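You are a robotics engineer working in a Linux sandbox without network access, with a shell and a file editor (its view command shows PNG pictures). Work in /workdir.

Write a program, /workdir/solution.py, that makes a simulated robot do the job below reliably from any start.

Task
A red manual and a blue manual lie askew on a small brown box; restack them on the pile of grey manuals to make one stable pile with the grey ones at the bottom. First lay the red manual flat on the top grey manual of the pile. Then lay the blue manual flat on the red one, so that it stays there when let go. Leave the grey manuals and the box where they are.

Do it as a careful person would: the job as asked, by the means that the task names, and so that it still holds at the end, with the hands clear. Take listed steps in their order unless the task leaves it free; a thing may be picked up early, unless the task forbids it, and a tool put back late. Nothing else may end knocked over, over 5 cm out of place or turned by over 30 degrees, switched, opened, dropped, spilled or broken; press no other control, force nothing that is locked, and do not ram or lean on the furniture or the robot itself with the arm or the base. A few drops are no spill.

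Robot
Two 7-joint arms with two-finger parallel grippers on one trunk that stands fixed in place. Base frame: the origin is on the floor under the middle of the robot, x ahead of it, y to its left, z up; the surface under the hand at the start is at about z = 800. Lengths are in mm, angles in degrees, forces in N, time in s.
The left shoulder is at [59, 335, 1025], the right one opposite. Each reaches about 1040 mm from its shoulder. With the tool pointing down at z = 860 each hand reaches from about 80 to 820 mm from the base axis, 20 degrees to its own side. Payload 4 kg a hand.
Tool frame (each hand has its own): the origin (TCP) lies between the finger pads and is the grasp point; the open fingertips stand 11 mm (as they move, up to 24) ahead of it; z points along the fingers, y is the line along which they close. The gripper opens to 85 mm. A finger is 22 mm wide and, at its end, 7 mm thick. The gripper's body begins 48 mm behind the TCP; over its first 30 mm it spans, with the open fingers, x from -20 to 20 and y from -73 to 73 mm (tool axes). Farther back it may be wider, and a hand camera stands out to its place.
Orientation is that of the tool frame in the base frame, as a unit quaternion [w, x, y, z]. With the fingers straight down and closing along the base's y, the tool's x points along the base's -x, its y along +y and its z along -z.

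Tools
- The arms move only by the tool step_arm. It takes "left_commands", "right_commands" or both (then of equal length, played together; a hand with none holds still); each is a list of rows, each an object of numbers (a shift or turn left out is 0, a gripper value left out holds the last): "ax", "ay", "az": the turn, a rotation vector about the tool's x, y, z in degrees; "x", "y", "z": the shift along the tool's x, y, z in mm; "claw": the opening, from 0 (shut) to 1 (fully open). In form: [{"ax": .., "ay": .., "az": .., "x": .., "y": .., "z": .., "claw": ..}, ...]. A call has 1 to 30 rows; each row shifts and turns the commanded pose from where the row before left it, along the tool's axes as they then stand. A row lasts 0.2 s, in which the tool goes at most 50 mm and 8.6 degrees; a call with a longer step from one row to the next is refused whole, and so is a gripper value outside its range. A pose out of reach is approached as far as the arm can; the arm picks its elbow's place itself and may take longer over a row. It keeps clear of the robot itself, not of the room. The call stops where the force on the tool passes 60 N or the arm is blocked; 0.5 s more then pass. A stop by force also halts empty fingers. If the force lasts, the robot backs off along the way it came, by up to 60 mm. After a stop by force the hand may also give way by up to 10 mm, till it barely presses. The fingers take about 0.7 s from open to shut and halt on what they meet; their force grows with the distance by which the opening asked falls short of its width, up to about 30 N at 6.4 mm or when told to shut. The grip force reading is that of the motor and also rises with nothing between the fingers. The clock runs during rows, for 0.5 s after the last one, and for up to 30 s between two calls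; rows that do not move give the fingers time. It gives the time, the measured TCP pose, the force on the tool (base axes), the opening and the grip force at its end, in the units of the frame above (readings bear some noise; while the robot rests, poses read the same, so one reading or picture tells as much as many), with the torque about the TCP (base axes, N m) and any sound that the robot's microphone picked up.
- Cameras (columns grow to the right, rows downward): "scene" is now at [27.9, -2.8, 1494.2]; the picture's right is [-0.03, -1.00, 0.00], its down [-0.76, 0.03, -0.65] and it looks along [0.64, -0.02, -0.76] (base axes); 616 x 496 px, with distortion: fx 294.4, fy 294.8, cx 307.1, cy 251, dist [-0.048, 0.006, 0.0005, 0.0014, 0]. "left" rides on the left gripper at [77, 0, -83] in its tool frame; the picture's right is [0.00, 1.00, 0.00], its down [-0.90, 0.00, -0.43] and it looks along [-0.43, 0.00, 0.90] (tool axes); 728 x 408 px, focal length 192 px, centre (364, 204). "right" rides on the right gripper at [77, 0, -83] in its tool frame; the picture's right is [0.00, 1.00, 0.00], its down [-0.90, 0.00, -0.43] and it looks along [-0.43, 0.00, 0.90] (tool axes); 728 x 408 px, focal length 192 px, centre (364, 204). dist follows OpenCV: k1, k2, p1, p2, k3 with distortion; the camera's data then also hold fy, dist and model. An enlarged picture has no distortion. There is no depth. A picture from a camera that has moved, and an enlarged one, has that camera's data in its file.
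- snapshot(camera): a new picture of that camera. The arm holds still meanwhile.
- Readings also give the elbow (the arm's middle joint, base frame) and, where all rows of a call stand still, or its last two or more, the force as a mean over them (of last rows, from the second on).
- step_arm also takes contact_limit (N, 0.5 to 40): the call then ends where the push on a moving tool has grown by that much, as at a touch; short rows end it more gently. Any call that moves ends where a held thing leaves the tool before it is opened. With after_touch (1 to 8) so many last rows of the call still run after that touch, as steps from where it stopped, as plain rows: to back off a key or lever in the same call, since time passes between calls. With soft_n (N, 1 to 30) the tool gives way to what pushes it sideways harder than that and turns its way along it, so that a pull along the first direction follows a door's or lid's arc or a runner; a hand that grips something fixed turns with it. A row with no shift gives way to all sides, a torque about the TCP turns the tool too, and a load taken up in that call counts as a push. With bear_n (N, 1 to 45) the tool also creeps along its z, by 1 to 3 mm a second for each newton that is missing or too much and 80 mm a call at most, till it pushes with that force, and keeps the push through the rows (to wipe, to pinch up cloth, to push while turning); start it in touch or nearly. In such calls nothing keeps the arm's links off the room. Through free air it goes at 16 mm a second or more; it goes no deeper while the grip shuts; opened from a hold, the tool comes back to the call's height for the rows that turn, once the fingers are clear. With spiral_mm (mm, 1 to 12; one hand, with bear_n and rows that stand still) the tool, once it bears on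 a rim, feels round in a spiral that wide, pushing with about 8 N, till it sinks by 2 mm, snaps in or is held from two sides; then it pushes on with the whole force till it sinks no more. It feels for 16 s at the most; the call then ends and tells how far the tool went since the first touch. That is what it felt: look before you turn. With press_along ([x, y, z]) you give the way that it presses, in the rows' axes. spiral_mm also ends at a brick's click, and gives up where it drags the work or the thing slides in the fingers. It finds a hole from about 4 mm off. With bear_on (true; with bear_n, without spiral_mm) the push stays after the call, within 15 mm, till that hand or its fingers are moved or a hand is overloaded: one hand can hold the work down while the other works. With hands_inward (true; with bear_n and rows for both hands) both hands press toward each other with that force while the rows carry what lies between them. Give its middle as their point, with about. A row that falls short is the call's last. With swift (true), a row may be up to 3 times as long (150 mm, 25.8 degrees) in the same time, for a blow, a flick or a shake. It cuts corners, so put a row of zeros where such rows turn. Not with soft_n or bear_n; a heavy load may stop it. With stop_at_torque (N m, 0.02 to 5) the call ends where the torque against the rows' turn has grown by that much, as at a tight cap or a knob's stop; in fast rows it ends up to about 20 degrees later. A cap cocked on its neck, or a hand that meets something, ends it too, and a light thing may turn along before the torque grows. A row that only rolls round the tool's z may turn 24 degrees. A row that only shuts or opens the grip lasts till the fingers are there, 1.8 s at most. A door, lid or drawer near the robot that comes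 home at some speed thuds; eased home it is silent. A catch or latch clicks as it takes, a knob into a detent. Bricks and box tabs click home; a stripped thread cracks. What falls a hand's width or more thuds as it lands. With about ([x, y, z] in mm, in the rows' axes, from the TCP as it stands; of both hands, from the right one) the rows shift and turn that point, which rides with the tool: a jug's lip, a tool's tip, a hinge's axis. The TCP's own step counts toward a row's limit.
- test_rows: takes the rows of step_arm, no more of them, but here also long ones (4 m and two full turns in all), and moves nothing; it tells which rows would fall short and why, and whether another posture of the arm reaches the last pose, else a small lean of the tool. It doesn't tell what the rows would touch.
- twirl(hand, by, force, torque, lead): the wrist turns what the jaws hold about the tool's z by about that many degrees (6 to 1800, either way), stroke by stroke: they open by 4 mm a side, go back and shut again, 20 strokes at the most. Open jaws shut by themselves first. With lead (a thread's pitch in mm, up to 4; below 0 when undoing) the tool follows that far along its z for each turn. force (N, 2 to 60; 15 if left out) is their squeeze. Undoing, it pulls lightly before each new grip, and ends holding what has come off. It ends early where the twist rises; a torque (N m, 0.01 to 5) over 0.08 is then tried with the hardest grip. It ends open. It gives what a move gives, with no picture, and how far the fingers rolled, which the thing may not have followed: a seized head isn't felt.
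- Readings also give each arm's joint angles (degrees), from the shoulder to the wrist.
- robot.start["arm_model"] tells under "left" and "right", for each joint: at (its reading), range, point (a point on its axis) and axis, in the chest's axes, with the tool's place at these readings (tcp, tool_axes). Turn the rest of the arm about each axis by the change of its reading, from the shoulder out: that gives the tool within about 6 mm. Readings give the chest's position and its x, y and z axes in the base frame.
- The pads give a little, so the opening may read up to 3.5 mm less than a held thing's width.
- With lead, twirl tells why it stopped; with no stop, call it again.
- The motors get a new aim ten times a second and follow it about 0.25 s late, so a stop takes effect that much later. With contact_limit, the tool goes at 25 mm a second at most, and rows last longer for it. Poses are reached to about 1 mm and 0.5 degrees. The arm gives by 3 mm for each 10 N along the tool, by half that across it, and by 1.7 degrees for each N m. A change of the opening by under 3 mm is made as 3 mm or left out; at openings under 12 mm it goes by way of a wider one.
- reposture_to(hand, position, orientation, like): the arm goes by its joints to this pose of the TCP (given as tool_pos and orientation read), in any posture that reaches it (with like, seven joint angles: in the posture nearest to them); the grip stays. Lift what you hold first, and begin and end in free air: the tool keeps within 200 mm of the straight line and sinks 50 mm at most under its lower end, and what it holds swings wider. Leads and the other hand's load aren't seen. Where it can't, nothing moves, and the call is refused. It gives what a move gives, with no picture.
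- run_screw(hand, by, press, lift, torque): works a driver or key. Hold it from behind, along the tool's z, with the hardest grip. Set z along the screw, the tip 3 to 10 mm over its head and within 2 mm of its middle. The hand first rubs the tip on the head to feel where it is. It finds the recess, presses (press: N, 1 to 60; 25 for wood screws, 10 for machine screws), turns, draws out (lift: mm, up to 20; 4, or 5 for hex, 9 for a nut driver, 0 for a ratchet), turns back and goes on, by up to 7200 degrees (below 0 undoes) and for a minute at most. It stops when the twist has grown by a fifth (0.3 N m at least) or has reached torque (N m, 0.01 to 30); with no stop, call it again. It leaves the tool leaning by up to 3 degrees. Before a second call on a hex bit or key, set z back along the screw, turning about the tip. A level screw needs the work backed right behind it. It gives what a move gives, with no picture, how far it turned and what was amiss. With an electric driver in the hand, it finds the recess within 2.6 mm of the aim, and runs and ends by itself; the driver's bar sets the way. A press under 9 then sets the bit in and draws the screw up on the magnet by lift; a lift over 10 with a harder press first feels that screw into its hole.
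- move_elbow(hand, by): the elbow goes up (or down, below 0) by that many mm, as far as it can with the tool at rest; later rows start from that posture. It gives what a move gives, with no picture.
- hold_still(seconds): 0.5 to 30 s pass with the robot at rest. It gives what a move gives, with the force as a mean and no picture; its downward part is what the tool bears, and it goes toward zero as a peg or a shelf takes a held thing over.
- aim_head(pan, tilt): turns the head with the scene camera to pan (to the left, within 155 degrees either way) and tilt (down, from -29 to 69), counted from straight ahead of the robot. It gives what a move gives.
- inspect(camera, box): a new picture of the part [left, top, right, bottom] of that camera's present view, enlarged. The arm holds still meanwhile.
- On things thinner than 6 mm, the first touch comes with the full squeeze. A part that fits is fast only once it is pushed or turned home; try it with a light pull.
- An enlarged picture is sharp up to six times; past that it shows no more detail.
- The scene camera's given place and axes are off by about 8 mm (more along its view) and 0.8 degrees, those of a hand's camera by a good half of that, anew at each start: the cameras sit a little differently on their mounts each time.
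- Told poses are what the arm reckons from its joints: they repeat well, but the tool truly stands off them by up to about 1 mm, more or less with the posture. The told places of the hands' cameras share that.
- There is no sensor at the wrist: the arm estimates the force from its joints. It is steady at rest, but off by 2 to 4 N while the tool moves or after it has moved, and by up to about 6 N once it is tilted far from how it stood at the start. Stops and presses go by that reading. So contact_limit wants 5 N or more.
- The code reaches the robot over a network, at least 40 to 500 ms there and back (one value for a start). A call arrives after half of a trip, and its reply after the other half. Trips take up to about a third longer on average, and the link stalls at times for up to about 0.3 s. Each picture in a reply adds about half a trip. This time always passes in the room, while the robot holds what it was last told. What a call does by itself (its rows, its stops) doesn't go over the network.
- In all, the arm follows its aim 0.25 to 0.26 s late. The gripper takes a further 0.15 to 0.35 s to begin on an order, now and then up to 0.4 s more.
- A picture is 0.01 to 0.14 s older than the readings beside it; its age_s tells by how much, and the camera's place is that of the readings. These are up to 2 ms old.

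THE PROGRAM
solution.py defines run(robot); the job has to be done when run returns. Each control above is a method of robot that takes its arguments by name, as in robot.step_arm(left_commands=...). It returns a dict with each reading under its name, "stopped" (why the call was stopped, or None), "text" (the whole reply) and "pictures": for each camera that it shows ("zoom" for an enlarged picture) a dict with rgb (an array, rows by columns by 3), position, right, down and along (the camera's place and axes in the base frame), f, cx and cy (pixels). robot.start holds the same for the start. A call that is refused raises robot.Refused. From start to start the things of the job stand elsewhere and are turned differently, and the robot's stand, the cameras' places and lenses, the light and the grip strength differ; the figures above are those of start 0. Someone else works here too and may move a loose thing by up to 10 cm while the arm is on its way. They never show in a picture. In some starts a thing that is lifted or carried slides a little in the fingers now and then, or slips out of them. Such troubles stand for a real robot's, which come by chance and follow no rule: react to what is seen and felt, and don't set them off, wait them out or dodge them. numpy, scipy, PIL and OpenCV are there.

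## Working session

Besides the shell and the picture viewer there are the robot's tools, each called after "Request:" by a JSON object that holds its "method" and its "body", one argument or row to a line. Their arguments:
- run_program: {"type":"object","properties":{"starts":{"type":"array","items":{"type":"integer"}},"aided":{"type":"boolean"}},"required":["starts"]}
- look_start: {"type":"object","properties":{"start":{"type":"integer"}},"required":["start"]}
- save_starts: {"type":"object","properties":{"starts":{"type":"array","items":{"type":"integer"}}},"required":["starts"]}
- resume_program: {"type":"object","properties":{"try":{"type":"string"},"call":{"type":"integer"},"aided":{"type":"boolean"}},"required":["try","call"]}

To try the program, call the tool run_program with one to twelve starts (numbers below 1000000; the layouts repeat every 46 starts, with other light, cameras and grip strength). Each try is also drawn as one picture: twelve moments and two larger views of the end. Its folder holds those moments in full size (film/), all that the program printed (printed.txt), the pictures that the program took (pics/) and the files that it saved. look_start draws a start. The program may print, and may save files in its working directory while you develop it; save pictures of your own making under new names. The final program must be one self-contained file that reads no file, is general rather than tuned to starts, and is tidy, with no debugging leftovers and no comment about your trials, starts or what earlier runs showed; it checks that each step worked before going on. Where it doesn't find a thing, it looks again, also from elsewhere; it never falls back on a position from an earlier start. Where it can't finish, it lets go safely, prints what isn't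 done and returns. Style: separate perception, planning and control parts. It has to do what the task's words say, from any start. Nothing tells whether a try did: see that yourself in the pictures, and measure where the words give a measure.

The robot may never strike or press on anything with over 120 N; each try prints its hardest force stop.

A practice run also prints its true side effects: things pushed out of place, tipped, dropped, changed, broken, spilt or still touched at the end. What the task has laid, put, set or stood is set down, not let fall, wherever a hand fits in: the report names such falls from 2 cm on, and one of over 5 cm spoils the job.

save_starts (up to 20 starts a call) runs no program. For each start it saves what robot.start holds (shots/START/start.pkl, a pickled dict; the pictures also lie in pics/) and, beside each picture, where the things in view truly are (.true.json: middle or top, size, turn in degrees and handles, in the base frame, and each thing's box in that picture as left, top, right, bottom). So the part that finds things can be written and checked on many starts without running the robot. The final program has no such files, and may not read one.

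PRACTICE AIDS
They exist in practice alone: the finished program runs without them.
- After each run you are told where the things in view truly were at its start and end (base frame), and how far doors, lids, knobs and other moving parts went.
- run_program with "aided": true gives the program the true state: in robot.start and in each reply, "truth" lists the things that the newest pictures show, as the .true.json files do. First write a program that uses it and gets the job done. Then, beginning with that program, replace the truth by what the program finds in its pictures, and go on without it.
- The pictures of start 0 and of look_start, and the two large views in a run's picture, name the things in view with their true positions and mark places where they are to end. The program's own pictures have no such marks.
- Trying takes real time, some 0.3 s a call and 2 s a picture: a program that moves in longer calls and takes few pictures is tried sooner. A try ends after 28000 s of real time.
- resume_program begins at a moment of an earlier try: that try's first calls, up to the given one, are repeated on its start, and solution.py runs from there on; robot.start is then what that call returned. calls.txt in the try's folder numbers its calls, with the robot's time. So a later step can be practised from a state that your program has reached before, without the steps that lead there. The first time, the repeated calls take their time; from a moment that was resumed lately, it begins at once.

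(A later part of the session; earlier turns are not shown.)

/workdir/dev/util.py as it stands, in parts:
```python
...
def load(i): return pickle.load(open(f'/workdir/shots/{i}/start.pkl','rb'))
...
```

View /workdir/runs/012_start11/film.png

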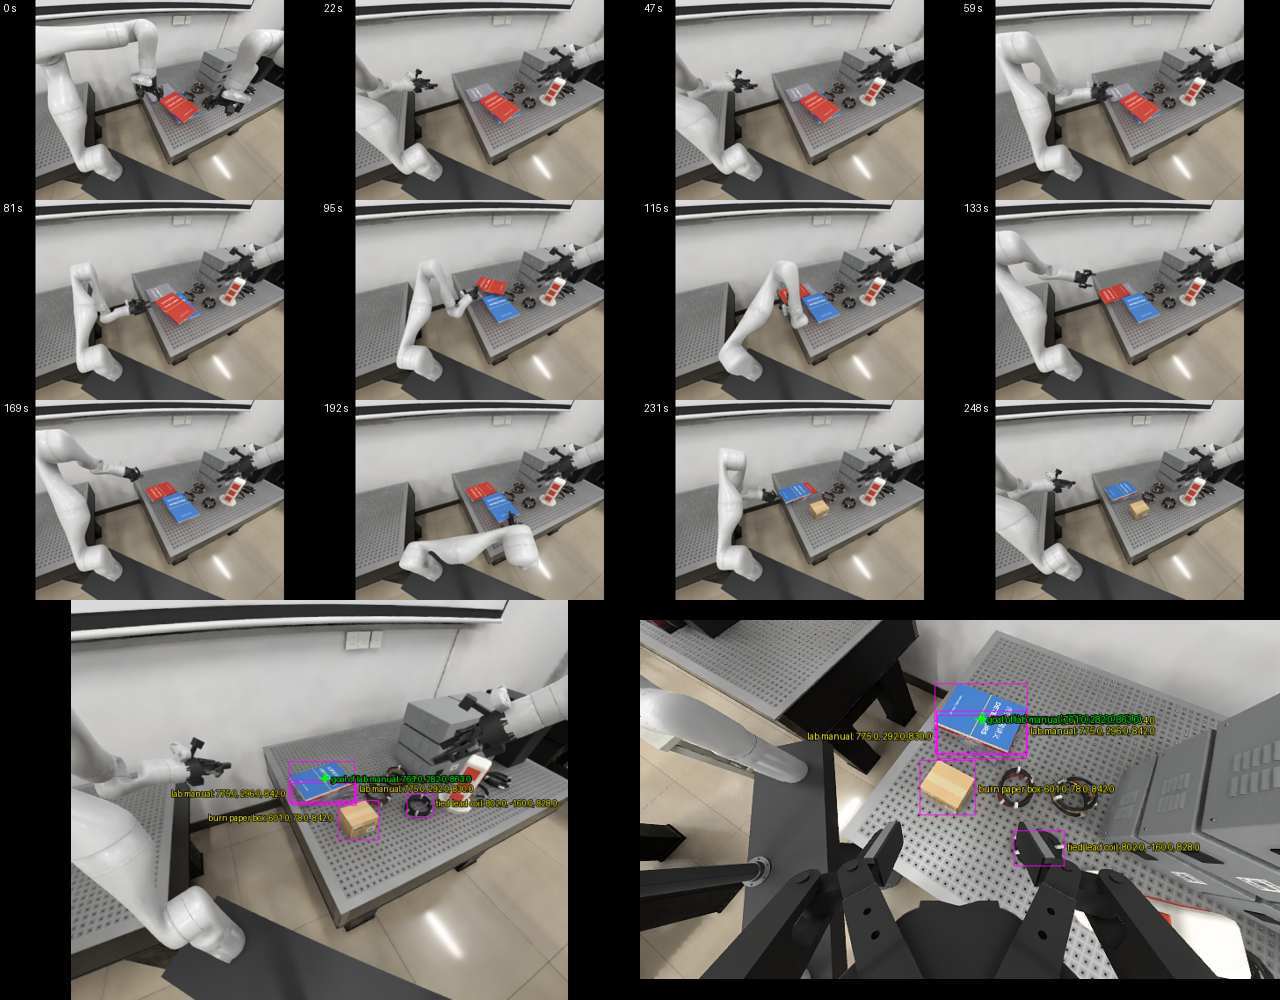

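```bash
cd /workdir && ls start0 start0/pics shots/3/pics; python3 -c "
import json
for f in ['shots/0/pics/000_scene.true.json','shots/5/pics/000_scene.true.json']:
    d=json.load(open(f)); print({k:v for k,v in d.items() if k!='things'})
    for t in d['things']: print(t)
"; python3 - <<'EOF'
from PIL import Image
a=Image.open('/workdir/runs/012_start11/film.png'); b=Image.open('/workdir/runs/012_start9/film.png'); c=Image.open('/workdir/start0/pics/000_scene.png')
print(c.size)
M=Image.new('RGB',(1500,1000)); M.paste(a.crop((780,670,1280,800)).resize((1500,390),Image.BICUBIC),(0,0)); M.paste(c.crop((100,100,616,310)).resize((1500,610),Image.BICUBIC),(0,390)); M.save('/workdir/tmp/m.png')
EOF
```

```text
shots/3/pics:
000_left.json
000_left.png
000_left.true.json
000_right.json
000_right.png
000_right.true.json
000_scene.json
000_scene.png
000_scene.true.json

start0:
pics

start0/pics:
000_left.json
000_left.png
000_right.json
000_right.png
000_scene.json
000_scene.png
{'time_s': 0.0}
{'name': 'lab manual', 'centre': [629.0, 50.0, 903.0], 'size': [185.0, 260.0, 12.0], 'yaw': -30.0, 'tilt': 0, 'foot_top_z': [897.0, 909.0], 'box': [225, 191, 336, 266]}
{'name': 'lab manual', 'centre': [867.0, 406.0, 830.0], 'size': [185.0, 260.0, 12.0], 'yaw': 49.0, 'tilt': 0, 'foot_top_z': [824.0, 836.0], 'box': [138, 167, 230, 227]}
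{'name': 'lab manual', 'centre': [636.0, 43.0, 891.0], 'size': [185.0, 260.0, 12.0], 'yaw': -45.0, 'tilt': 0, 'foot_top_z': [885.0, 897.0], 'box': [231, 190, 339, 270]}
{'name': 'burn paper box', 'centre': [636.0, 43.0, 842.0], 'size': [120.0, 100.0, 85.0], 'yaw': -45.0, 'tilt': 0, 'foot_top_z': [800.0, 885.0], 'box': [261, 247, 285, 266]}
{'time_s': 0.0}
{'name': 'lab manual', 'centre': [480.0, -310.0, 903.0], 'size': [185.0, 260.0, 12.0], 'yaw': -75.0, 'tilt': 0, 'foot_top_z': [897.0, 909.0], 'box': [281, 261, 386, 346]}
{'name': 'lab manual', 'centre': [900.0, -219.0, 830.0], 'size': [185.0, 260.0, 12.0], 'yaw': 4.0, 'tilt': 0, 'foot_top_z': [824.0, 836.0], 'box': [231, 224, 302, 269]}
{'name': 'lab manual', 'centre': [480.0, -320.0, 891.0], 'size': [185.0, 260.0, 12.0], 'yaw': -90.0, 'tilt': 0, 'foot_top_z': [885.0, 897.0], 'box': [290, 263, 385, 346]}
{'name': 'burn paper box', 'centre': [480.0, -320.0, 842.0], 'size': [120.0, 100.0, 85.0], 'yaw': -90.0, 'tilt': 0, 'foot_top_z': [800.0, 885.0]}
{'name': 'tied lead coil', 'centre': [600.0, -559.0, 828.0], 'size': [134.0, 110.0, 19.0], 'yaw': -53.0, 'tilt': 0, 'foot_top_z': [819.0, 838.0], 'box': [359, 255, 389, 280]}
{'name': 'tied lead coil', 'centre': [600.0, -559.0, 809.0], 'size': [134.0, 110.0, 19.0], 'yaw': -90.0, 'tilt': 0, 'foot_top_z': [800.0, 819.0], 'box': [356, 260, 390, 282]}
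(616, 496)
```

View /workdir/tmp/m.png

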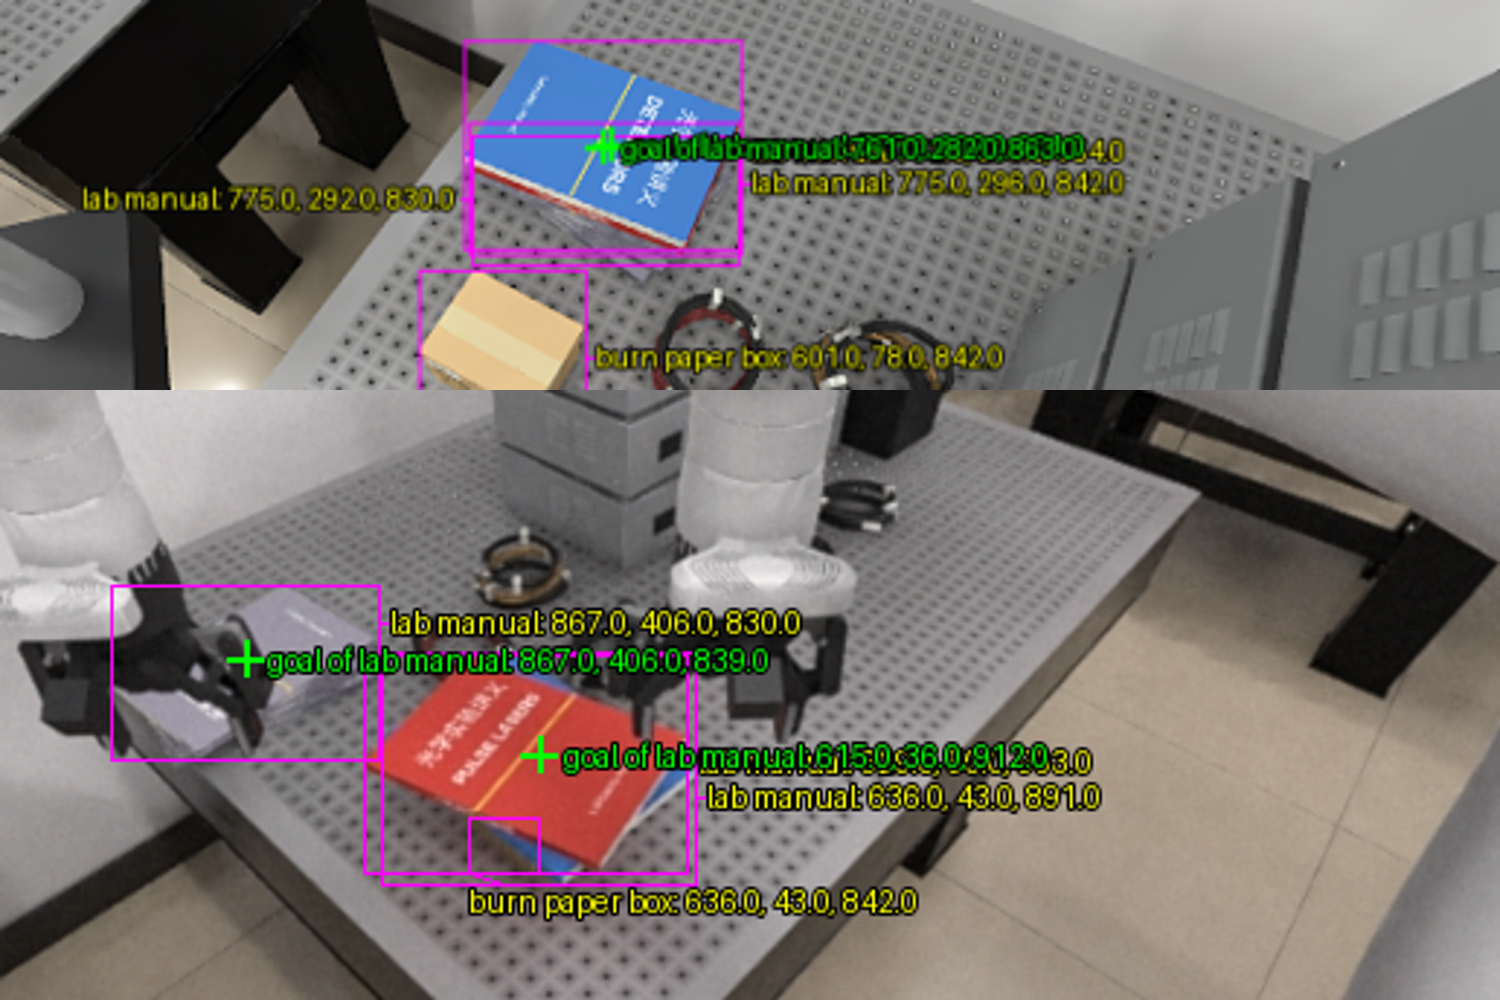

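```bash
cd /workdir && cat build.sh && wc -l src/*.py && cat src/a_head.py src/b_perception.py
```

```text
#!/bin/sh
cd /workdir; cat src/[a-f]_*.py > final.py
if [ "$1" = final ]; then cp final.py solution.py; else cat final.py dev/logwrap.py > solution.py; fi
python3 -c "import runpy; runpy.run_path('solution.py')" && wc -l final.py
  109 src/a_head.py
  345 src/b_perception.py
   85 src/c_eyes.py
  425 src/d_planning.py
   96 src/e_control.py
  301 src/f_job.py
 1361 total
"""Restack the red and then the blue manual on the pile of grey manuals.

The left hand, held level, pinches a manual where it overhangs, carries it over,
rests its far edge on the pile and lowers its near edge by opening the fingers.
The manual then juts out a little, and two fingertips push it square.

Lengths are in mm and angles in degrees, in the base frame unless said otherwise.
"""
from collections import Counter, namedtuple
from contextlib import suppress
from copy import copy

import cv2
import numpy as np
from scipy.ndimage import gaussian_filter1d, maximum_filter1d
from scipy.optimize import least_squares
from scipy.spatial.transform import Rotation

MANUAL = np.array([185.0, 260.0, 12.0])     # width, length, thickness
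THICKNESS = MANUAL[2]
BOX = np.array([120.0, 100.0, 85.0])
TABLE_Z = 800.0
UP = np.array([0.0, 0.0, 1.0])


class Trouble(Exception):
    """A step did not work; it may be tried again after a new look."""


class Impasse(Exception):
    """The job cannot go on."""


# ================================================================ geometry

def unit(vector):
    return vector / np.linalg.norm(vector, axis=-1, keepdims=True)


def turn(rotation_vector):
    return Rotation.from_rotvec(rotation_vector, degrees=True).as_matrix()


def turn_between(start, end):
    """The rotation vector, in the axes of start, that leads to end."""
    return Rotation.from_matrix(start.T @ end).as_rotvec(degrees=True)


def heading(vector):
    return np.degrees(np.arctan2(vector[1], vector[0]))


def wrap(angle, period=360.0):
    return (angle + period / 2) % period - period / 2


class Pose:
    """A place and its axes (as columns); a @ b is the pose b, given in the frame a."""

    def __init__(self, place, axes=np.eye(3)):
        self.place = np.array(place, float)
        self.axes = axes

    def __matmul__(self, other):
        return Pose(self.to_world(other.place), self.axes @ other.axes)

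    def inverse(self):
        return Pose(-self.place @ self.axes, self.axes.T)

    def to_world(self, points):
        return np.asarray(points) @ self.axes.T + self.place

    def to_local(self, points):
        return (np.asarray(points) - self.place) @ self.axes

    def shifted(self, shift):
        return Pose(self.place + shift, self.axes)

    def stepped(self, step):
        """Shifted by step[:3] and turned by step[3:], both in its own axes."""
        return self @ Pose(step[:3], turn(step[3:]))

    def toward(self, other, share):
        return Pose(self.place + share * (other.place - self.place),
                    self.axes @ turn(share * turn_between(self.axes, other.axes)))

    def gap_to(self, other):
        """Distance and angle to another pose."""
        return (np.linalg.norm(other.place - self.place),
                np.linalg.norm(turn_between(self.axes, other.axes)))

    @property
    def yaw(self):
        return heading(self.axes[:, 0])

    @property
    def tilt(self):
        return np.degrees(np.arccos(np.clip(self.axes[2, 2], -1, 1)))


def flat_pose(place, yaw):
    return Pose(place, turn(yaw * UP))


def cover_corners(size=MANUAL):
    """The corners of a manual's upper face in its own frame, in order around it."""
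    return np.array([[-1, -1, 1], [1, -1, 1], [1, 1, 1], [-1, 1, 1]]) * size / 2


# ================================================================ perception

# Points seen on the straight lines of a cover in one view: their rays in the camera's frame,
# and for each the index of its line. Lines 0 to 3 are the edges; 4 is the yellow stripe.
Marks = namedtuple("Marks", "view rays lines")
Cover = namedtuple("Cover", "view name colour")
Sighting = namedtuple("Sighting", "pose marks")
STRIPE = 4
STRIPE_PLAY = 3.0       # the stripe runs across the cover, within this of its middle
LINE_FROM = np.vstack([cover_corners(), [-MANUAL[0] / 2, 0, THICKNESS / 2]])
LINE_TO = np.vstack([np.roll(cover_corners(), -1, 0), [MANUAL[0] / 2, 0, THICKNESS / 2]])
SAMPLES = 48            # places looked at along each line
STEP = 0.5              # spacing of the points looked at across a line

# How far a fit may stray from its guess: mm along, then degrees about the manual's axes.
LYING = np.array([200, 200, 0.01, 0.01, 0.01, 60])
LEVEL = np.array([200, 200, 15, 0.6, 0.6, 60])
FREE = np.array([200, 200, 30, 10, 10, 60])

# Heights of the middle of a manual that lies on the table, on a pile or on the box.
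TABLE_LEVELS = TABLE_Z + THICKNESS * np.arange(0.5, 6)
BOX_LEVELS = TABLE_Z + BOX[2] + THICKNESS * np.arange(0.5, 2)
LEVELS = np.append(TABLE_LEVELS, BOX_LEVELS)
WORKSPACE_MIDDLE = (700.0, 50.0)
CLOSE_RADIUS, WIDE_RADIUS = 220.0, 330.0    # what is shown around a manual's expected place
HAND_CAMERA = Pose([77, 0, -83], turn([0, -25.5, 0]) @ turn(90 * UP))


def camera_pose(picture):
    axes = np.column_stack([picture[name] for name in ("right", "down", "along")])
    return Pose(picture["position"], Rotation.from_matrix(axes).as_matrix())


class View:
    """An undistorted picture, with the pose of its camera as told and as corrected."""

    def __init__(self, name, picture, mount_error):
        self.name = name
        self.told = camera_pose(picture)
        self.camera = self.told.stepped(mount_error)
        self.focal = picture["f"]
        self.centre = np.array([picture["cx"], picture["cy"]]) - 0.5
        self.rgb = cv2.GaussianBlur(picture["rgb"].astype(np.float32), (0, 0), 0.7)
        red, green, blue = np.moveaxis(np.log(self.rgb + 8), 2, 0)
        # Lightness, redness and blueness, relative to the greys of the room.
        colour = np.dstack([green, red - green, blue - green])
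        plain = (green > 4.2) & (np.abs(colour[..., 1:]).max(2) < 0.3)
        self.colour = colour - np.median(colour[plain] if plain.any() else colour[0], axis=0)

    def project(self, points):
        local = self.camera.to_local(points)
        return self.centre + self.focal * local[..., :2] / np.maximum(local[..., 2:], 1e-3)

    def sample(self, image, points):
        """The image's values at a two-dimensional grid of points; NaN outside it."""
        pixels = np.clip(self.project(points), -9, 9999).astype(np.float32)
        return cv2.remap(image, pixels, None, cv2.INTER_LINEAR, borderValue=(np.nan,) * 3)

    def corrected(self, mount_error):
        view = copy(self)
        view.camera = self.told.stepped(mount_error)
        return view

    def without(self, manuals):
        """A copy in which the manuals at these poses are blanked out."""
        blanked = np.zeros(self.rgb.shape[:2], np.uint8)
        corners = np.vstack([cover_corners(MANUAL + 3), -cover_corners(MANUAL + 3)])
        for pose in manuals:
            pixels = np.clip(self.project(pose.to_world(corners)), -9999, 9999)
            cv2.fillConvexPoly(blanked, cv2.convexHull(pixels.round().astype(np.int32)), 1)
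        view = copy(self)
        view.rgb, view.colour = (np.where(blanked[..., None], np.float32("nan"), image)
                                 for image in (self.rgb, self.colour))
        return view


def has_colour(colours, name):
    light, red, blue = np.moveaxis(colours, -1, 0)
    if name == "red":
        return (red > 0.55) & (blue > -0.3) & (light > -1.8)
    if name == "blue":
        return (red < -0.3) & (blue > 0.2) & (light > -1.3)
    return (blue > 0.04) & (blue < 0.2) & (np.abs(red) < 0.08) & (light > -0.6)


def plane_grid(pose, half_x, half_y, step):
    """Points on the plane of a manual's cover, rows along its y and columns along its x."""
    x, y = np.meshgrid(np.arange(-half_x, half_x + 1, step), np.arange(-half_y, half_y + 1, step))
    return pose.to_world(np.dstack([x, y, np.full(x.shape, THICKNESS / 2)]))


def search_plane(views, name, around, radius, count=3):
    """Rough poses of a manual of this colour in the plane of the pose around, best first."""
    step = 6.0 if radius < 250 else 10.0
    points = plane_grid(around, radius + 160, radius + 160, step)
    votes = []
    for view in views:
        colours = view.sample(cv2.GaussianBlur(view.colour, (0, 0), 1.0), points)
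        hiding = has_colour(colours, "red") | has_colour(colours, "blue") | (colours[..., 0] < -0.7)
        votes.append(np.select([np.isnan(colours[..., 0]), has_colour(colours, name), hiding],
                               [-2.0, 1.0, 0.05], -0.6))
    vote = np.max(votes, 0).astype(np.float32)
    vote[vote < -1] = 0
    matching = (vote == 1).astype(np.float32)
    cells = np.arange(-190, 191, step)
    grid = np.dstack(np.meshgrid(cells - cells.mean(), cells - cells.mean()))
    yaws = np.arange(-90, 90, 3.0)
    scores = []
    for yaw in yaws:
        outside = (np.abs(grid @ turn(yaw * UP)[:2, :2]) - MANUAL[:2] / 2).max(2)
        cover = np.clip(0.5 - outside / step, 0, 1).astype(np.float32)
        rim = ((outside > 6) & (outside < 36)).astype(np.float32)
        scores.append((cv2.filter2D(vote, -1, cover) - cv2.filter2D(matching, -1, rim)) / cover.sum())
    best, best_yaw = np.max(scores, 0), yaws[np.argmax(scores, 0)]
    local = around.to_local(points)[..., :2]
    best[np.linalg.norm(local, axis=2) > radius] = -1
    poses = []
    while len(poses) < count and best.max() > -0.1:
        cell = np.unravel_index(best.argmax(), best.shape)
        poses.append(around.stepped([*local[cell], 0, 0, 0, best_yaw[cell]]))
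        best[np.linalg.norm(local - local[cell], axis=2) < 100] = -1
    return poses


def cover_colour(view, name, pose):
    """The colour of the lit part of a cover, or None where too little of it shows."""
    colours = view.sample(view.colour, plane_grid(pose, *(MANUAL[:2] / 2 - 3), 3.0))
    found = colours[has_colour(colours, name)]
    if len(found) < 40:
        return None
    return np.median(found[found[:, 0] >= np.percentile(found[:, 0], 30)], axis=0)


def line_evidence(cover, pose, line, reach):
    """Look across one line of a cover, within reach of where pose puts it. For each place along
    it and each offset outward: the point, how much it looks like that line, and its sharpness."""
    view, name, colour = cover
    start, end = pose.to_world([LINE_FROM[line], LINE_TO[line]])
    outward = np.cross(unit(end - start), pose.axes[:, 2])
    first, last, beside = view.project(np.array([start, end, (start + end) / 2 + outward]))
    along = unit(last - first + 1e-9)
    pixel = 1 / np.clip(abs((beside - first) @ [along[1], -along[0]]), 0.1, 3)     # in mm
    near, width = int(np.ceil(2 * pixel / STEP)), int(5 / STEP)
    margin = near + width + 2
    offsets = np.arange(-int(reach / STEP) - margin, int(reach / STEP) + margin + 1) * STEP
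    shares = np.linspace(0.02, 0.98, SAMPLES * 4)[:, None, None]
    points = start + shares * (end - start) + offsets[:, None] * outward
    blur = max(0.6 * pixel / STEP, 0.8)

    def pooled(values):
        return values.reshape(SAMPLES, 4, *values.shape[1:]).mean(1)

    if line == STRIPE:
        yellow = gaussian_filter1d(pooled(view.sample(view.rgb, points)) @ [0, 1, -1], 2.0, axis=1)
        sharpness = yellow - np.maximum(np.roll(yellow, near + 5, 1), np.roll(yellow, -near - 5, 1))
        on_cover = pooled(has_colour(view.sample(view.colour, points), name))
        score = np.clip(sharpness / 25 - 0.3, 0, 1) * np.maximum(np.roll(on_cover, near + 6, 1),
                                                                 np.roll(on_cover, -near - 6, 1))
    else:
        colours = view.sample(view.colour, points)
        tolerance = np.array([0.075, 0.05 + 0.08 * abs(colour[1]), 0.032 + 0.08 * abs(colour[1:]).max()])
        inside = np.roll(cv2.filter2D(colours, -1, np.full((3, 5), 1 / 15)), near + 2, 1)
        fitting = np.exp(-0.5 * (((inside - colour) / tolerance / [3, 2, 1.6]) ** 2).sum(2))
        # Beyond a true edge the colour stays different; beyond print or the stripe it returns.
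        beyond = np.mean([np.clip(np.linalg.norm((np.roll(colours, -gap, 1) - inside) / tolerance, axis=2)
                                  - 0.7, 0, 1) for gap in range(near, near + width + 1, 2)], axis=0)
        score = pooled(fitting) * np.clip((pooled(beyond) - 0.5) / 0.3, 0, 1)
        slope = gaussian_filter1d(pooled(view.sample(view.rgb, points)), blur, axis=1, order=1)
        sharpness = np.linalg.norm(slope, axis=2) + 2 * np.abs(slope[..., 2] - slope[..., 1])
    sharpness, score = np.nan_to_num(sharpness), np.nan_to_num(score)
    score *= (sharpness >= maximum_filter1d(sharpness, 2 * near + 1, axis=1)) & (pixel < 3.2)
    return pooled(points)[:, margin:-margin], score[:, margin:-margin], sharpness[:, margin:-margin]


def align_outline(covers, pose, reach=22.0, swivel=7.0):
    """Shift and turn pose in its plane to where all its lines together fit the views best."""
    yaws = np.arange(-swivel, swivel + 0.1, 0.5)
    sums = []
    for line in range(5):
        score = sum(line_evidence(cover, pose, line, reach)[1] for cover in covers)
        score = gaussian_filter1d(maximum_filter1d(score, 5, axis=1), 2.5, axis=1)
        length = np.linalg.norm(LINE_TO[line] - LINE_FROM[line])
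        lean = np.outer(np.tan(np.radians(yaws)), np.linspace(0.48, -0.48, SAMPLES) * length) / STEP
        pad = int(np.abs(lean).max()) + 1
        columns = lean.round().astype(int)[..., None] + np.arange(score.shape[1]) + pad
        sums.append(np.pad(score, ((0, 0), (pad, pad)))[np.arange(SAMPLES)[:, None], columns].sum(1))
    stripe = maximum_filter1d(sums[STRIPE], int(2 * STRIPE_PLAY / STEP) + 1, axis=1)
    by_x = sums[1] + sums[3][:, ::-1]
    by_y = sums[2] + (sums[0] + 2 * stripe)[:, ::-1]
    best = np.argmax(by_x.max(1) + by_y.max(1))
    x, y = (np.argmax(total[best]) * STEP - reach for total in (by_x, by_y))
    return pose.stepped([x, y, 0, 0, 0, yaws[best]])


def trace_marks(cover, pose, reach):
    """The marks that a view shows within reach of the lines of a cover."""
    found, lines = [np.zeros((0, 3))], []
    for line in range(5):
        points, score, sharpness = line_evidence(cover, pose, line, reach + STRIPE_PLAY * (line == STRIPE))
        columns = score[:, 1:-1].argmax(1) + 1
        rows = np.flatnonzero(score[np.arange(SAMPLES), columns] > 0.3)
        if len(rows) >= 3:
            columns = columns[rows]
            before, peak, after = (sharpness[rows, columns + shift] for shift in (-1, 0, 1))
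            fine = 0.5 * (after - before) / np.maximum(2 * peak - before - after, 1e-9)
            found.append(points[rows, columns] + fine[:, None] * (points[0, 1] - points[0, 0]))
            lines += [line] * len(rows)
    return Marks(cover.view, unit(cover.view.camera.to_local(np.vstack(found))), np.array(lines, int))


def misses(marks, camera, pose):
    """By how many mm each mark misses its line."""
    seen = camera.inverse() @ pose
    starts, ends = LINE_FROM.copy(), LINE_TO.copy()
    stripe = marks.rays[marks.lines == STRIPE] @ seen.axes
    if len(stripe):
        eye = seen.inverse().place
        level = np.median(eye[1] + stripe[:, 1] * (THICKNESS / 2 - eye[2]) / stripe[:, 2])
        starts[STRIPE, 1] = ends[STRIPE, 1] = np.clip(level, -STRIPE_PLAY, STRIPE_PLAY)
    normals = unit(np.cross(seen.to_world(starts), seen.to_world(ends)))
    return (normals[marks.lines] * marks.rays).sum(1) * np.linalg.norm(seen.place)


def soften(miss, scale=0.6):
    """Misses in units of their noise, with the large ones damped."""
    return np.sign(miss) * np.sqrt(np.log1p((miss / scale) ** 2)) / 2


def edge_support(marks):
    """The shares of the five lines that were seen, in the best view of each."""
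    return np.max([np.bincount(each.lines, minlength=5) for each in marks], axis=0) / SAMPLES


def fit_manual(views, name, guess, freedom):
    """Fit a manual's edges and stripe to the views. Returns a Sighting or None."""
    covers = [Cover(view, name, cover_colour(view, name, guess)) for view in views]
    covers = [cover for cover in covers if cover.colour is not None]
    if not covers:
        return None
    pose = guess = align_outline(covers, guess)
    step = np.zeros(6)
    for reach, scale in ((7.0, 2.0), (4.0, 1.0), (3.0, 0.6)):
        marks = [trace_marks(cover, pose, reach) for cover in covers]

        def residuals(scaled):
            trial = guess.stepped(scaled * freedom)
            return np.concatenate([soften(misses(each, each.view.camera, trial), scale)
                                   for each in marks] + [scaled])

        step = least_squares(residuals, step / freedom, method="lm", max_nfev=150).x * freedom
        pose = guess.stepped(step)
    close = [np.abs(misses(each, each.view.camera, pose)) < 1.2 for each in marks]
    return Sighting(pose, [Marks(each.view, each.rays[good], each.lines[good])
                           for each, good in zip(marks, close)])


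def convincing(sighting, covered=False):
    """Whether enough of the lines were seen to fix a manual's pose; fewer do for a covered one."""
    if sighting is None:
        return False
    shares = edge_support(sighting.marks)
    across, along = shares[[1, 3]].sum(), shares[[0, 2, STRIPE]].sum()
    if covered:
        return across > 0.2 and along > 0.4
    return across > 0.6 and along > 1.0 and across + along > 2.4 and shares[STRIPE] > 0.3


def find_manual(views, name, expected, freedom, radius, covered=False):
    """A convincing Sighting at the expected pose, else within radius of it, else None."""
    sighting = fit_manual(views, name, expected, freedom)
    if convincing(sighting, covered):
        return sighting
    for guess in search_plane(views, name, expected, radius):
        sighting = fit_manual(views, name, guess, freedom)
        if convincing(sighting, covered):
            return sighting
    return None


def laid_flat(pose):
    """The pose made exactly flat if it lies at a height where a manual can rest, else None."""
    level = LEVELS[np.argmin(np.abs(LEVELS - pose.place[2]))]
    if pose.tilt < 2.5 and abs(level - pose.place[2]) < 4.5:
        return flat_pose([*pose.place[:2], level], pose.yaw)
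    return None


def adjust(sightings, guesses):
    """Solve for the cameras' mounting errors and the poses of manuals that lay still.

    sightings holds (name, Marks) pairs. Returns the errors by camera, the poses by name, and
    for each sighting whether its marks agree with them.
    """
    cameras = sorted({marks.view.name for _, marks in sightings})
    moving = list(dict.fromkeys(marks.view for _, marks in sightings if marks.view.name == "left"))
    spread = np.array([[8, 8, 12, .8, .8, .8] if name == "scene" else [5, 5, 7, .5, .5, .5]
                       for name in cameras] +
                      [[100, 100, 0.7 if name == "red" else 15, 0.05, 0.05, 30] for name in guesses] +
                      [[0.6, 0.6, 0.6, 0.08, 0.08, 0.08]] * len(moving))

    def unpack(scaled):
        steps = iter(scaled.reshape(-1, 6) * spread)
        errors = {name: next(steps) for name in cameras}
        poses = {name: pose.stepped(next(steps)) for name, pose in guesses.items()}
        return errors, poses, {view: next(steps) for view in moving}

    def all_misses(scaled):
        errors, poses, wobbles = unpack(scaled)
        found = []
        for name, marks in sightings:
            camera = marks.view.told.stepped(errors[marks.view.name] + wobbles.get(marks.view, 0))
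            found.append(misses(marks, camera, poses[name]))
        return found

    scaled = np.zeros(spread.size)
    for scale in (8.0, 0.6):
        scaled = least_squares(lambda x: np.append(soften(np.concatenate(all_misses(x)), scale), x),
                               scaled, method="lm", max_nfev=25 * spread.size).x
    errors, poses, _ = unpack(scaled)
    return errors, poses, [np.mean(np.abs(miss) < 1.5) > 0.7 for miss in all_misses(scaled)]


def calibrate(looks, rough):
    """The cameras' mounting errors and the poses of the red and the top grey manual.

    looks holds (name, View) pairs: the manual that a view was aimed at. The red manual, whose
    edges can't be mistaken for others, comes first and sharpens the search for the grey one.
    """
    errors, poses, sightings = {}, {}, []
    for name in ("red", "grey"):
        views = [view.corrected(errors.get(view.name, np.zeros(6))) for aim, view in looks if aim == name]
        together = fit_manual(views, name, rough[name], LEVEL) if errors else None
        poses[name] = laid_flat(together.pose) or rough[name] if convincing(together) else rough[name]
        found = [find_manual([view], name, poses[name], LEVEL, 90) for view in views]
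        sightings += [(name, sighting.marks[0]) for sighting in found if sighting]
        if not any(found):
            raise Trouble(f"the {name} manual isn't in sight")
        errors, poses, agreements = adjust(sightings, poses)
    agreeing = Counter((name, marks.view.name) for (name, marks), agrees in zip(sightings, agreements) if agrees)
    poses = {name: laid_flat(pose) for name, pose in poses.items()}
    # The watching cameras look before and after the left hand's, to be sure that nothing moved.
    if (min(agreeing["red", camera] for camera in ("scene", "right", "left")) < 2 or
            max(agreeing["grey", camera] for camera in ("scene", "right")) < 2 or None in poses.values()):
        raise Trouble("the pictures don't agree")
    return errors, poses
```

```bash
cd /workdir && cat src/c_eyes.py src/e_control.py
```

```text
class Eyes:
    """Takes pictures and finds manuals in them. The head's camera and the resting right hand's
    camera watch the work from two sides; the left hand's camera ties them to the left hand."""

    WATCHING = ("scene", "right")
    HEAD_TURNS = ((0, 0), (30, -8), (-30, -8))

    def __init__(self, robot, arms):
        self.robot, self.arms = robot, arms
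        self.lenses = robot.start["pictures"]
        self.head = camera_pose(self.lenses["scene"])
        self.head_turn = (0, 0)
        self.mount_errors = dict.fromkeys(self.lenses, np.zeros(6))

    def picture(self, camera, box):
        reply = self.robot.inspect(camera=camera, box=[int(side) for side in box])
        return View(camera, reply["pictures"]["zoom"], self.mount_errors[camera])

    def overview(self, camera):
        view = self.picture(camera, [0, 0, *self.lenses[camera]["rgb"].shape[1::-1]])
        if camera == "scene":
            self.head = view.told
        return view

    def close_up(self, camera, place, radius):
        """An enlarged picture of what lies within radius of place."""
        lens = self.lenses[camera]
        eye = self.head if camera == "scene" else self.arms[camera].pose @ HAND_CAMERA
        ring = eye.to_local(place + radius * turn(np.outer(np.arange(0, 360, 30), UP))[..., 0])
        pixels = [lens["cx"], lens["cy"]] + lens["f"] * ring[:, :2] / np.maximum(ring[:, 2:], 50)
        size = np.array(lens["rgb"].shape[1::-1])
        low = np.clip(pixels.min(0), 0, size - 60)
        return self.picture(camera, [*low, *np.clip(pixels.max(0), low + 60, size)])

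    def look(self, place, radius=CLOSE_RADIUS):
        return [self.close_up(camera, place, radius) for camera in self.WATCHING]

    def turn_head(self, by):
        if by != self.head_turn:
            pan, tilt = np.add(self.robot.start["head pan, tilt"], by)
            self.robot.aim_head(pan=float(pan), tilt=float(tilt))
            self.head_turn = by

    def discover(self, name, level):
        """Roughly where a manual lies at this height anywhere before the robot, or None."""
        for by in self.HEAD_TURNS:
            self.turn_head(by)
            views = [self.overview("scene")]
            for guess in search_plane(views, name, Pose([*WORKSPACE_MIDDLE, level]), 750, count=6):
                close = [self.close_up("scene", guess.place, CLOSE_RADIUS + 30)]
                sighting = find_manual(close, name, guess, LEVEL, 50)
                if sighting:
                    return flat_pose([*sighting.pose.place[:2], level], sighting.pose.yaw)
        return None

    def locate(self, name, expected, above=(), views=None):
        """The pose of an open-lying or held manual near where it is expected, or None.
        The manuals above may hide a part of it."""
        for radius in (CLOSE_RADIUS, WIDE_RADIUS):
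            views = [view.without(above) for view in views or self.look(expected.place, radius)]
            sighting = find_manual(views, name, expected, FREE, radius - 170)
            if sighting:
                return sighting.pose
            views = None
        return None

    def locate_covered(self, name, expected, above, views=None):
        """The pose of a manual that lies flat under others, or None."""
        views = [view.without(above) for view in views or self.look(expected.place)]
        sighting = find_manual(views, name, expected, LYING, 110, covered=True)
        return sighting and sighting.pose

    def rediscover(self, name):
        """Search the whole table, with both cameras, for a manual that isn't where it was."""
        views = [self.overview(camera) for camera in self.WATCHING]
        for level in (TABLE_LEVELS[0], TABLE_LEVELS[3], BOX_LEVELS[0]):
            for guess in search_plane(views, name, Pose([*WORKSPACE_MIDDLE, level]), 750, count=2):
                sighting = find_manual(self.look(guess.place, CLOSE_RADIUS + 40), name, guess, FREE, 60)
                if sighting:
                    return sighting.pose
        return None




# ================================================================ control

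ROW_TIME = 0.2
TOUCH_FORCE = 13.0


class Arm:
    """Moves one arm. All arms share the robot's latest readings."""

    def __init__(self, robot, side, readings):
        self.robot, self.side, self.readings = robot, side, readings
        self.model = ArmModel(robot.start, side)

    def read(self, name):
        return self.readings[f"{self.side}_{name}"]

    @property
    def pose(self):
        w, x, y, z = self.read("orientation")
        return Pose(self.read("tool_pos"), Rotation.from_quat([x, y, z, w]).as_matrix())

    @property
    def opening(self):
        return self.read("gripper_width")

    @property
    def holds_one_manual(self):
        return abs(self.opening - THICKNESS) < 5

    def call(self, control, **arguments):
        """Run one of the robot's controls; raises Trouble if it is refused or stopped."""
        try:
            reply = control(**arguments)
        except self.robot.Refused as refusal:
            raise Trouble(f"refused: {refusal}") from refusal
        self.readings.update(reply)
        if reply["stopped"]:
            raise Trouble(f"stopped: {reply['stopped']}")

    def play(self, rows, **options):
        self.call(self.robot.step_arm, **{f"{self.side}_commands": rows}, **options)

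    def is_near(self, pose, distance, angle):
        return np.all(np.less(self.pose.gap_to(pose), (distance, angle)))

    def check_arrival(self, goal):
        if not self.is_near(goal, 8, 4):
            raise Trouble(f"the {self.side} hand fell short")

    def move(self, *poses, speed=150.0, spin=35.0, **options):
        """Go through the poses, easing in and out."""
        corners = [self.pose, *poses]
        times = np.cumsum([0] + [max(*np.divide(a.gap_to(b), (speed, spin)), 1e-3)
                                 for a, b in zip(corners, poses)])
        count = int(np.ceil(times[-1] / ROW_TIME * np.pi / 2))
        eased = times[-1] * (1 - np.cos(np.linspace(0, np.pi, count + 1)[1:])) / 2
        legs = np.minimum(np.interp(eased, times, np.arange(len(corners))), len(poses) - 1e-9)
        path = [corners[int(leg)].toward(poses[int(leg)], leg % 1) for leg in legs] + [poses[-1]]
        while path:
            batch, path = (path, []) if len(path) <= 30 else (path[:20], path[20:])
            rows = []
            for before, after in zip([self.pose] + batch, batch):
                step = [*before.to_local(after.place), *turn_between(before.axes, after.axes)]
                rows.append(dict(zip(("x", "y", "z", "ax", "ay", "az"), map(float, step))))
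            self.play(rows, **options)
            self.check_arrival(batch[-1])

    def creep(self, goal):
        """Go slowly to a pose near things; a touch that comes well before it is a Trouble."""
        try:
            self.move(goal, speed=30, spin=12, contact_limit=TOUCH_FORCE)
        except Trouble:
            self.check_arrival(goal)

    def raise_elbow(self):
        if abs(self.read("joint angles")[2]) > 22:
            self.call(self.robot.move_elbow, hand=self.side, by=150)

    def travel(self, goal):
        """Take the empty hand to a pose high above the table, in a posture with the elbow up."""
        here = self.pose
        if here.place[2] < HOVER_Z - 10:
            self.move(here.shifted((HOVER_Z - here.place[2]) * UP))
        x, y, z, w = map(float, Rotation.from_matrix(goal.axes).as_quat())
        try:
            self.call(self.robot.reposture_to, hand=self.side, position=goal.place.tolist(),
                      orientation=[w, x, y, z], like=self.model.posture(goal))
            self.check_arrival(goal)
        except Trouble:
            self.move(goal)

    def open_to(self, opening, stages=1):
        widths = np.linspace(self.opening, opening, stages + 1)[1:]
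        self.play([{"claw": float(np.clip(width / FULL_OPENING, 0, 1))} for width in widths])
```

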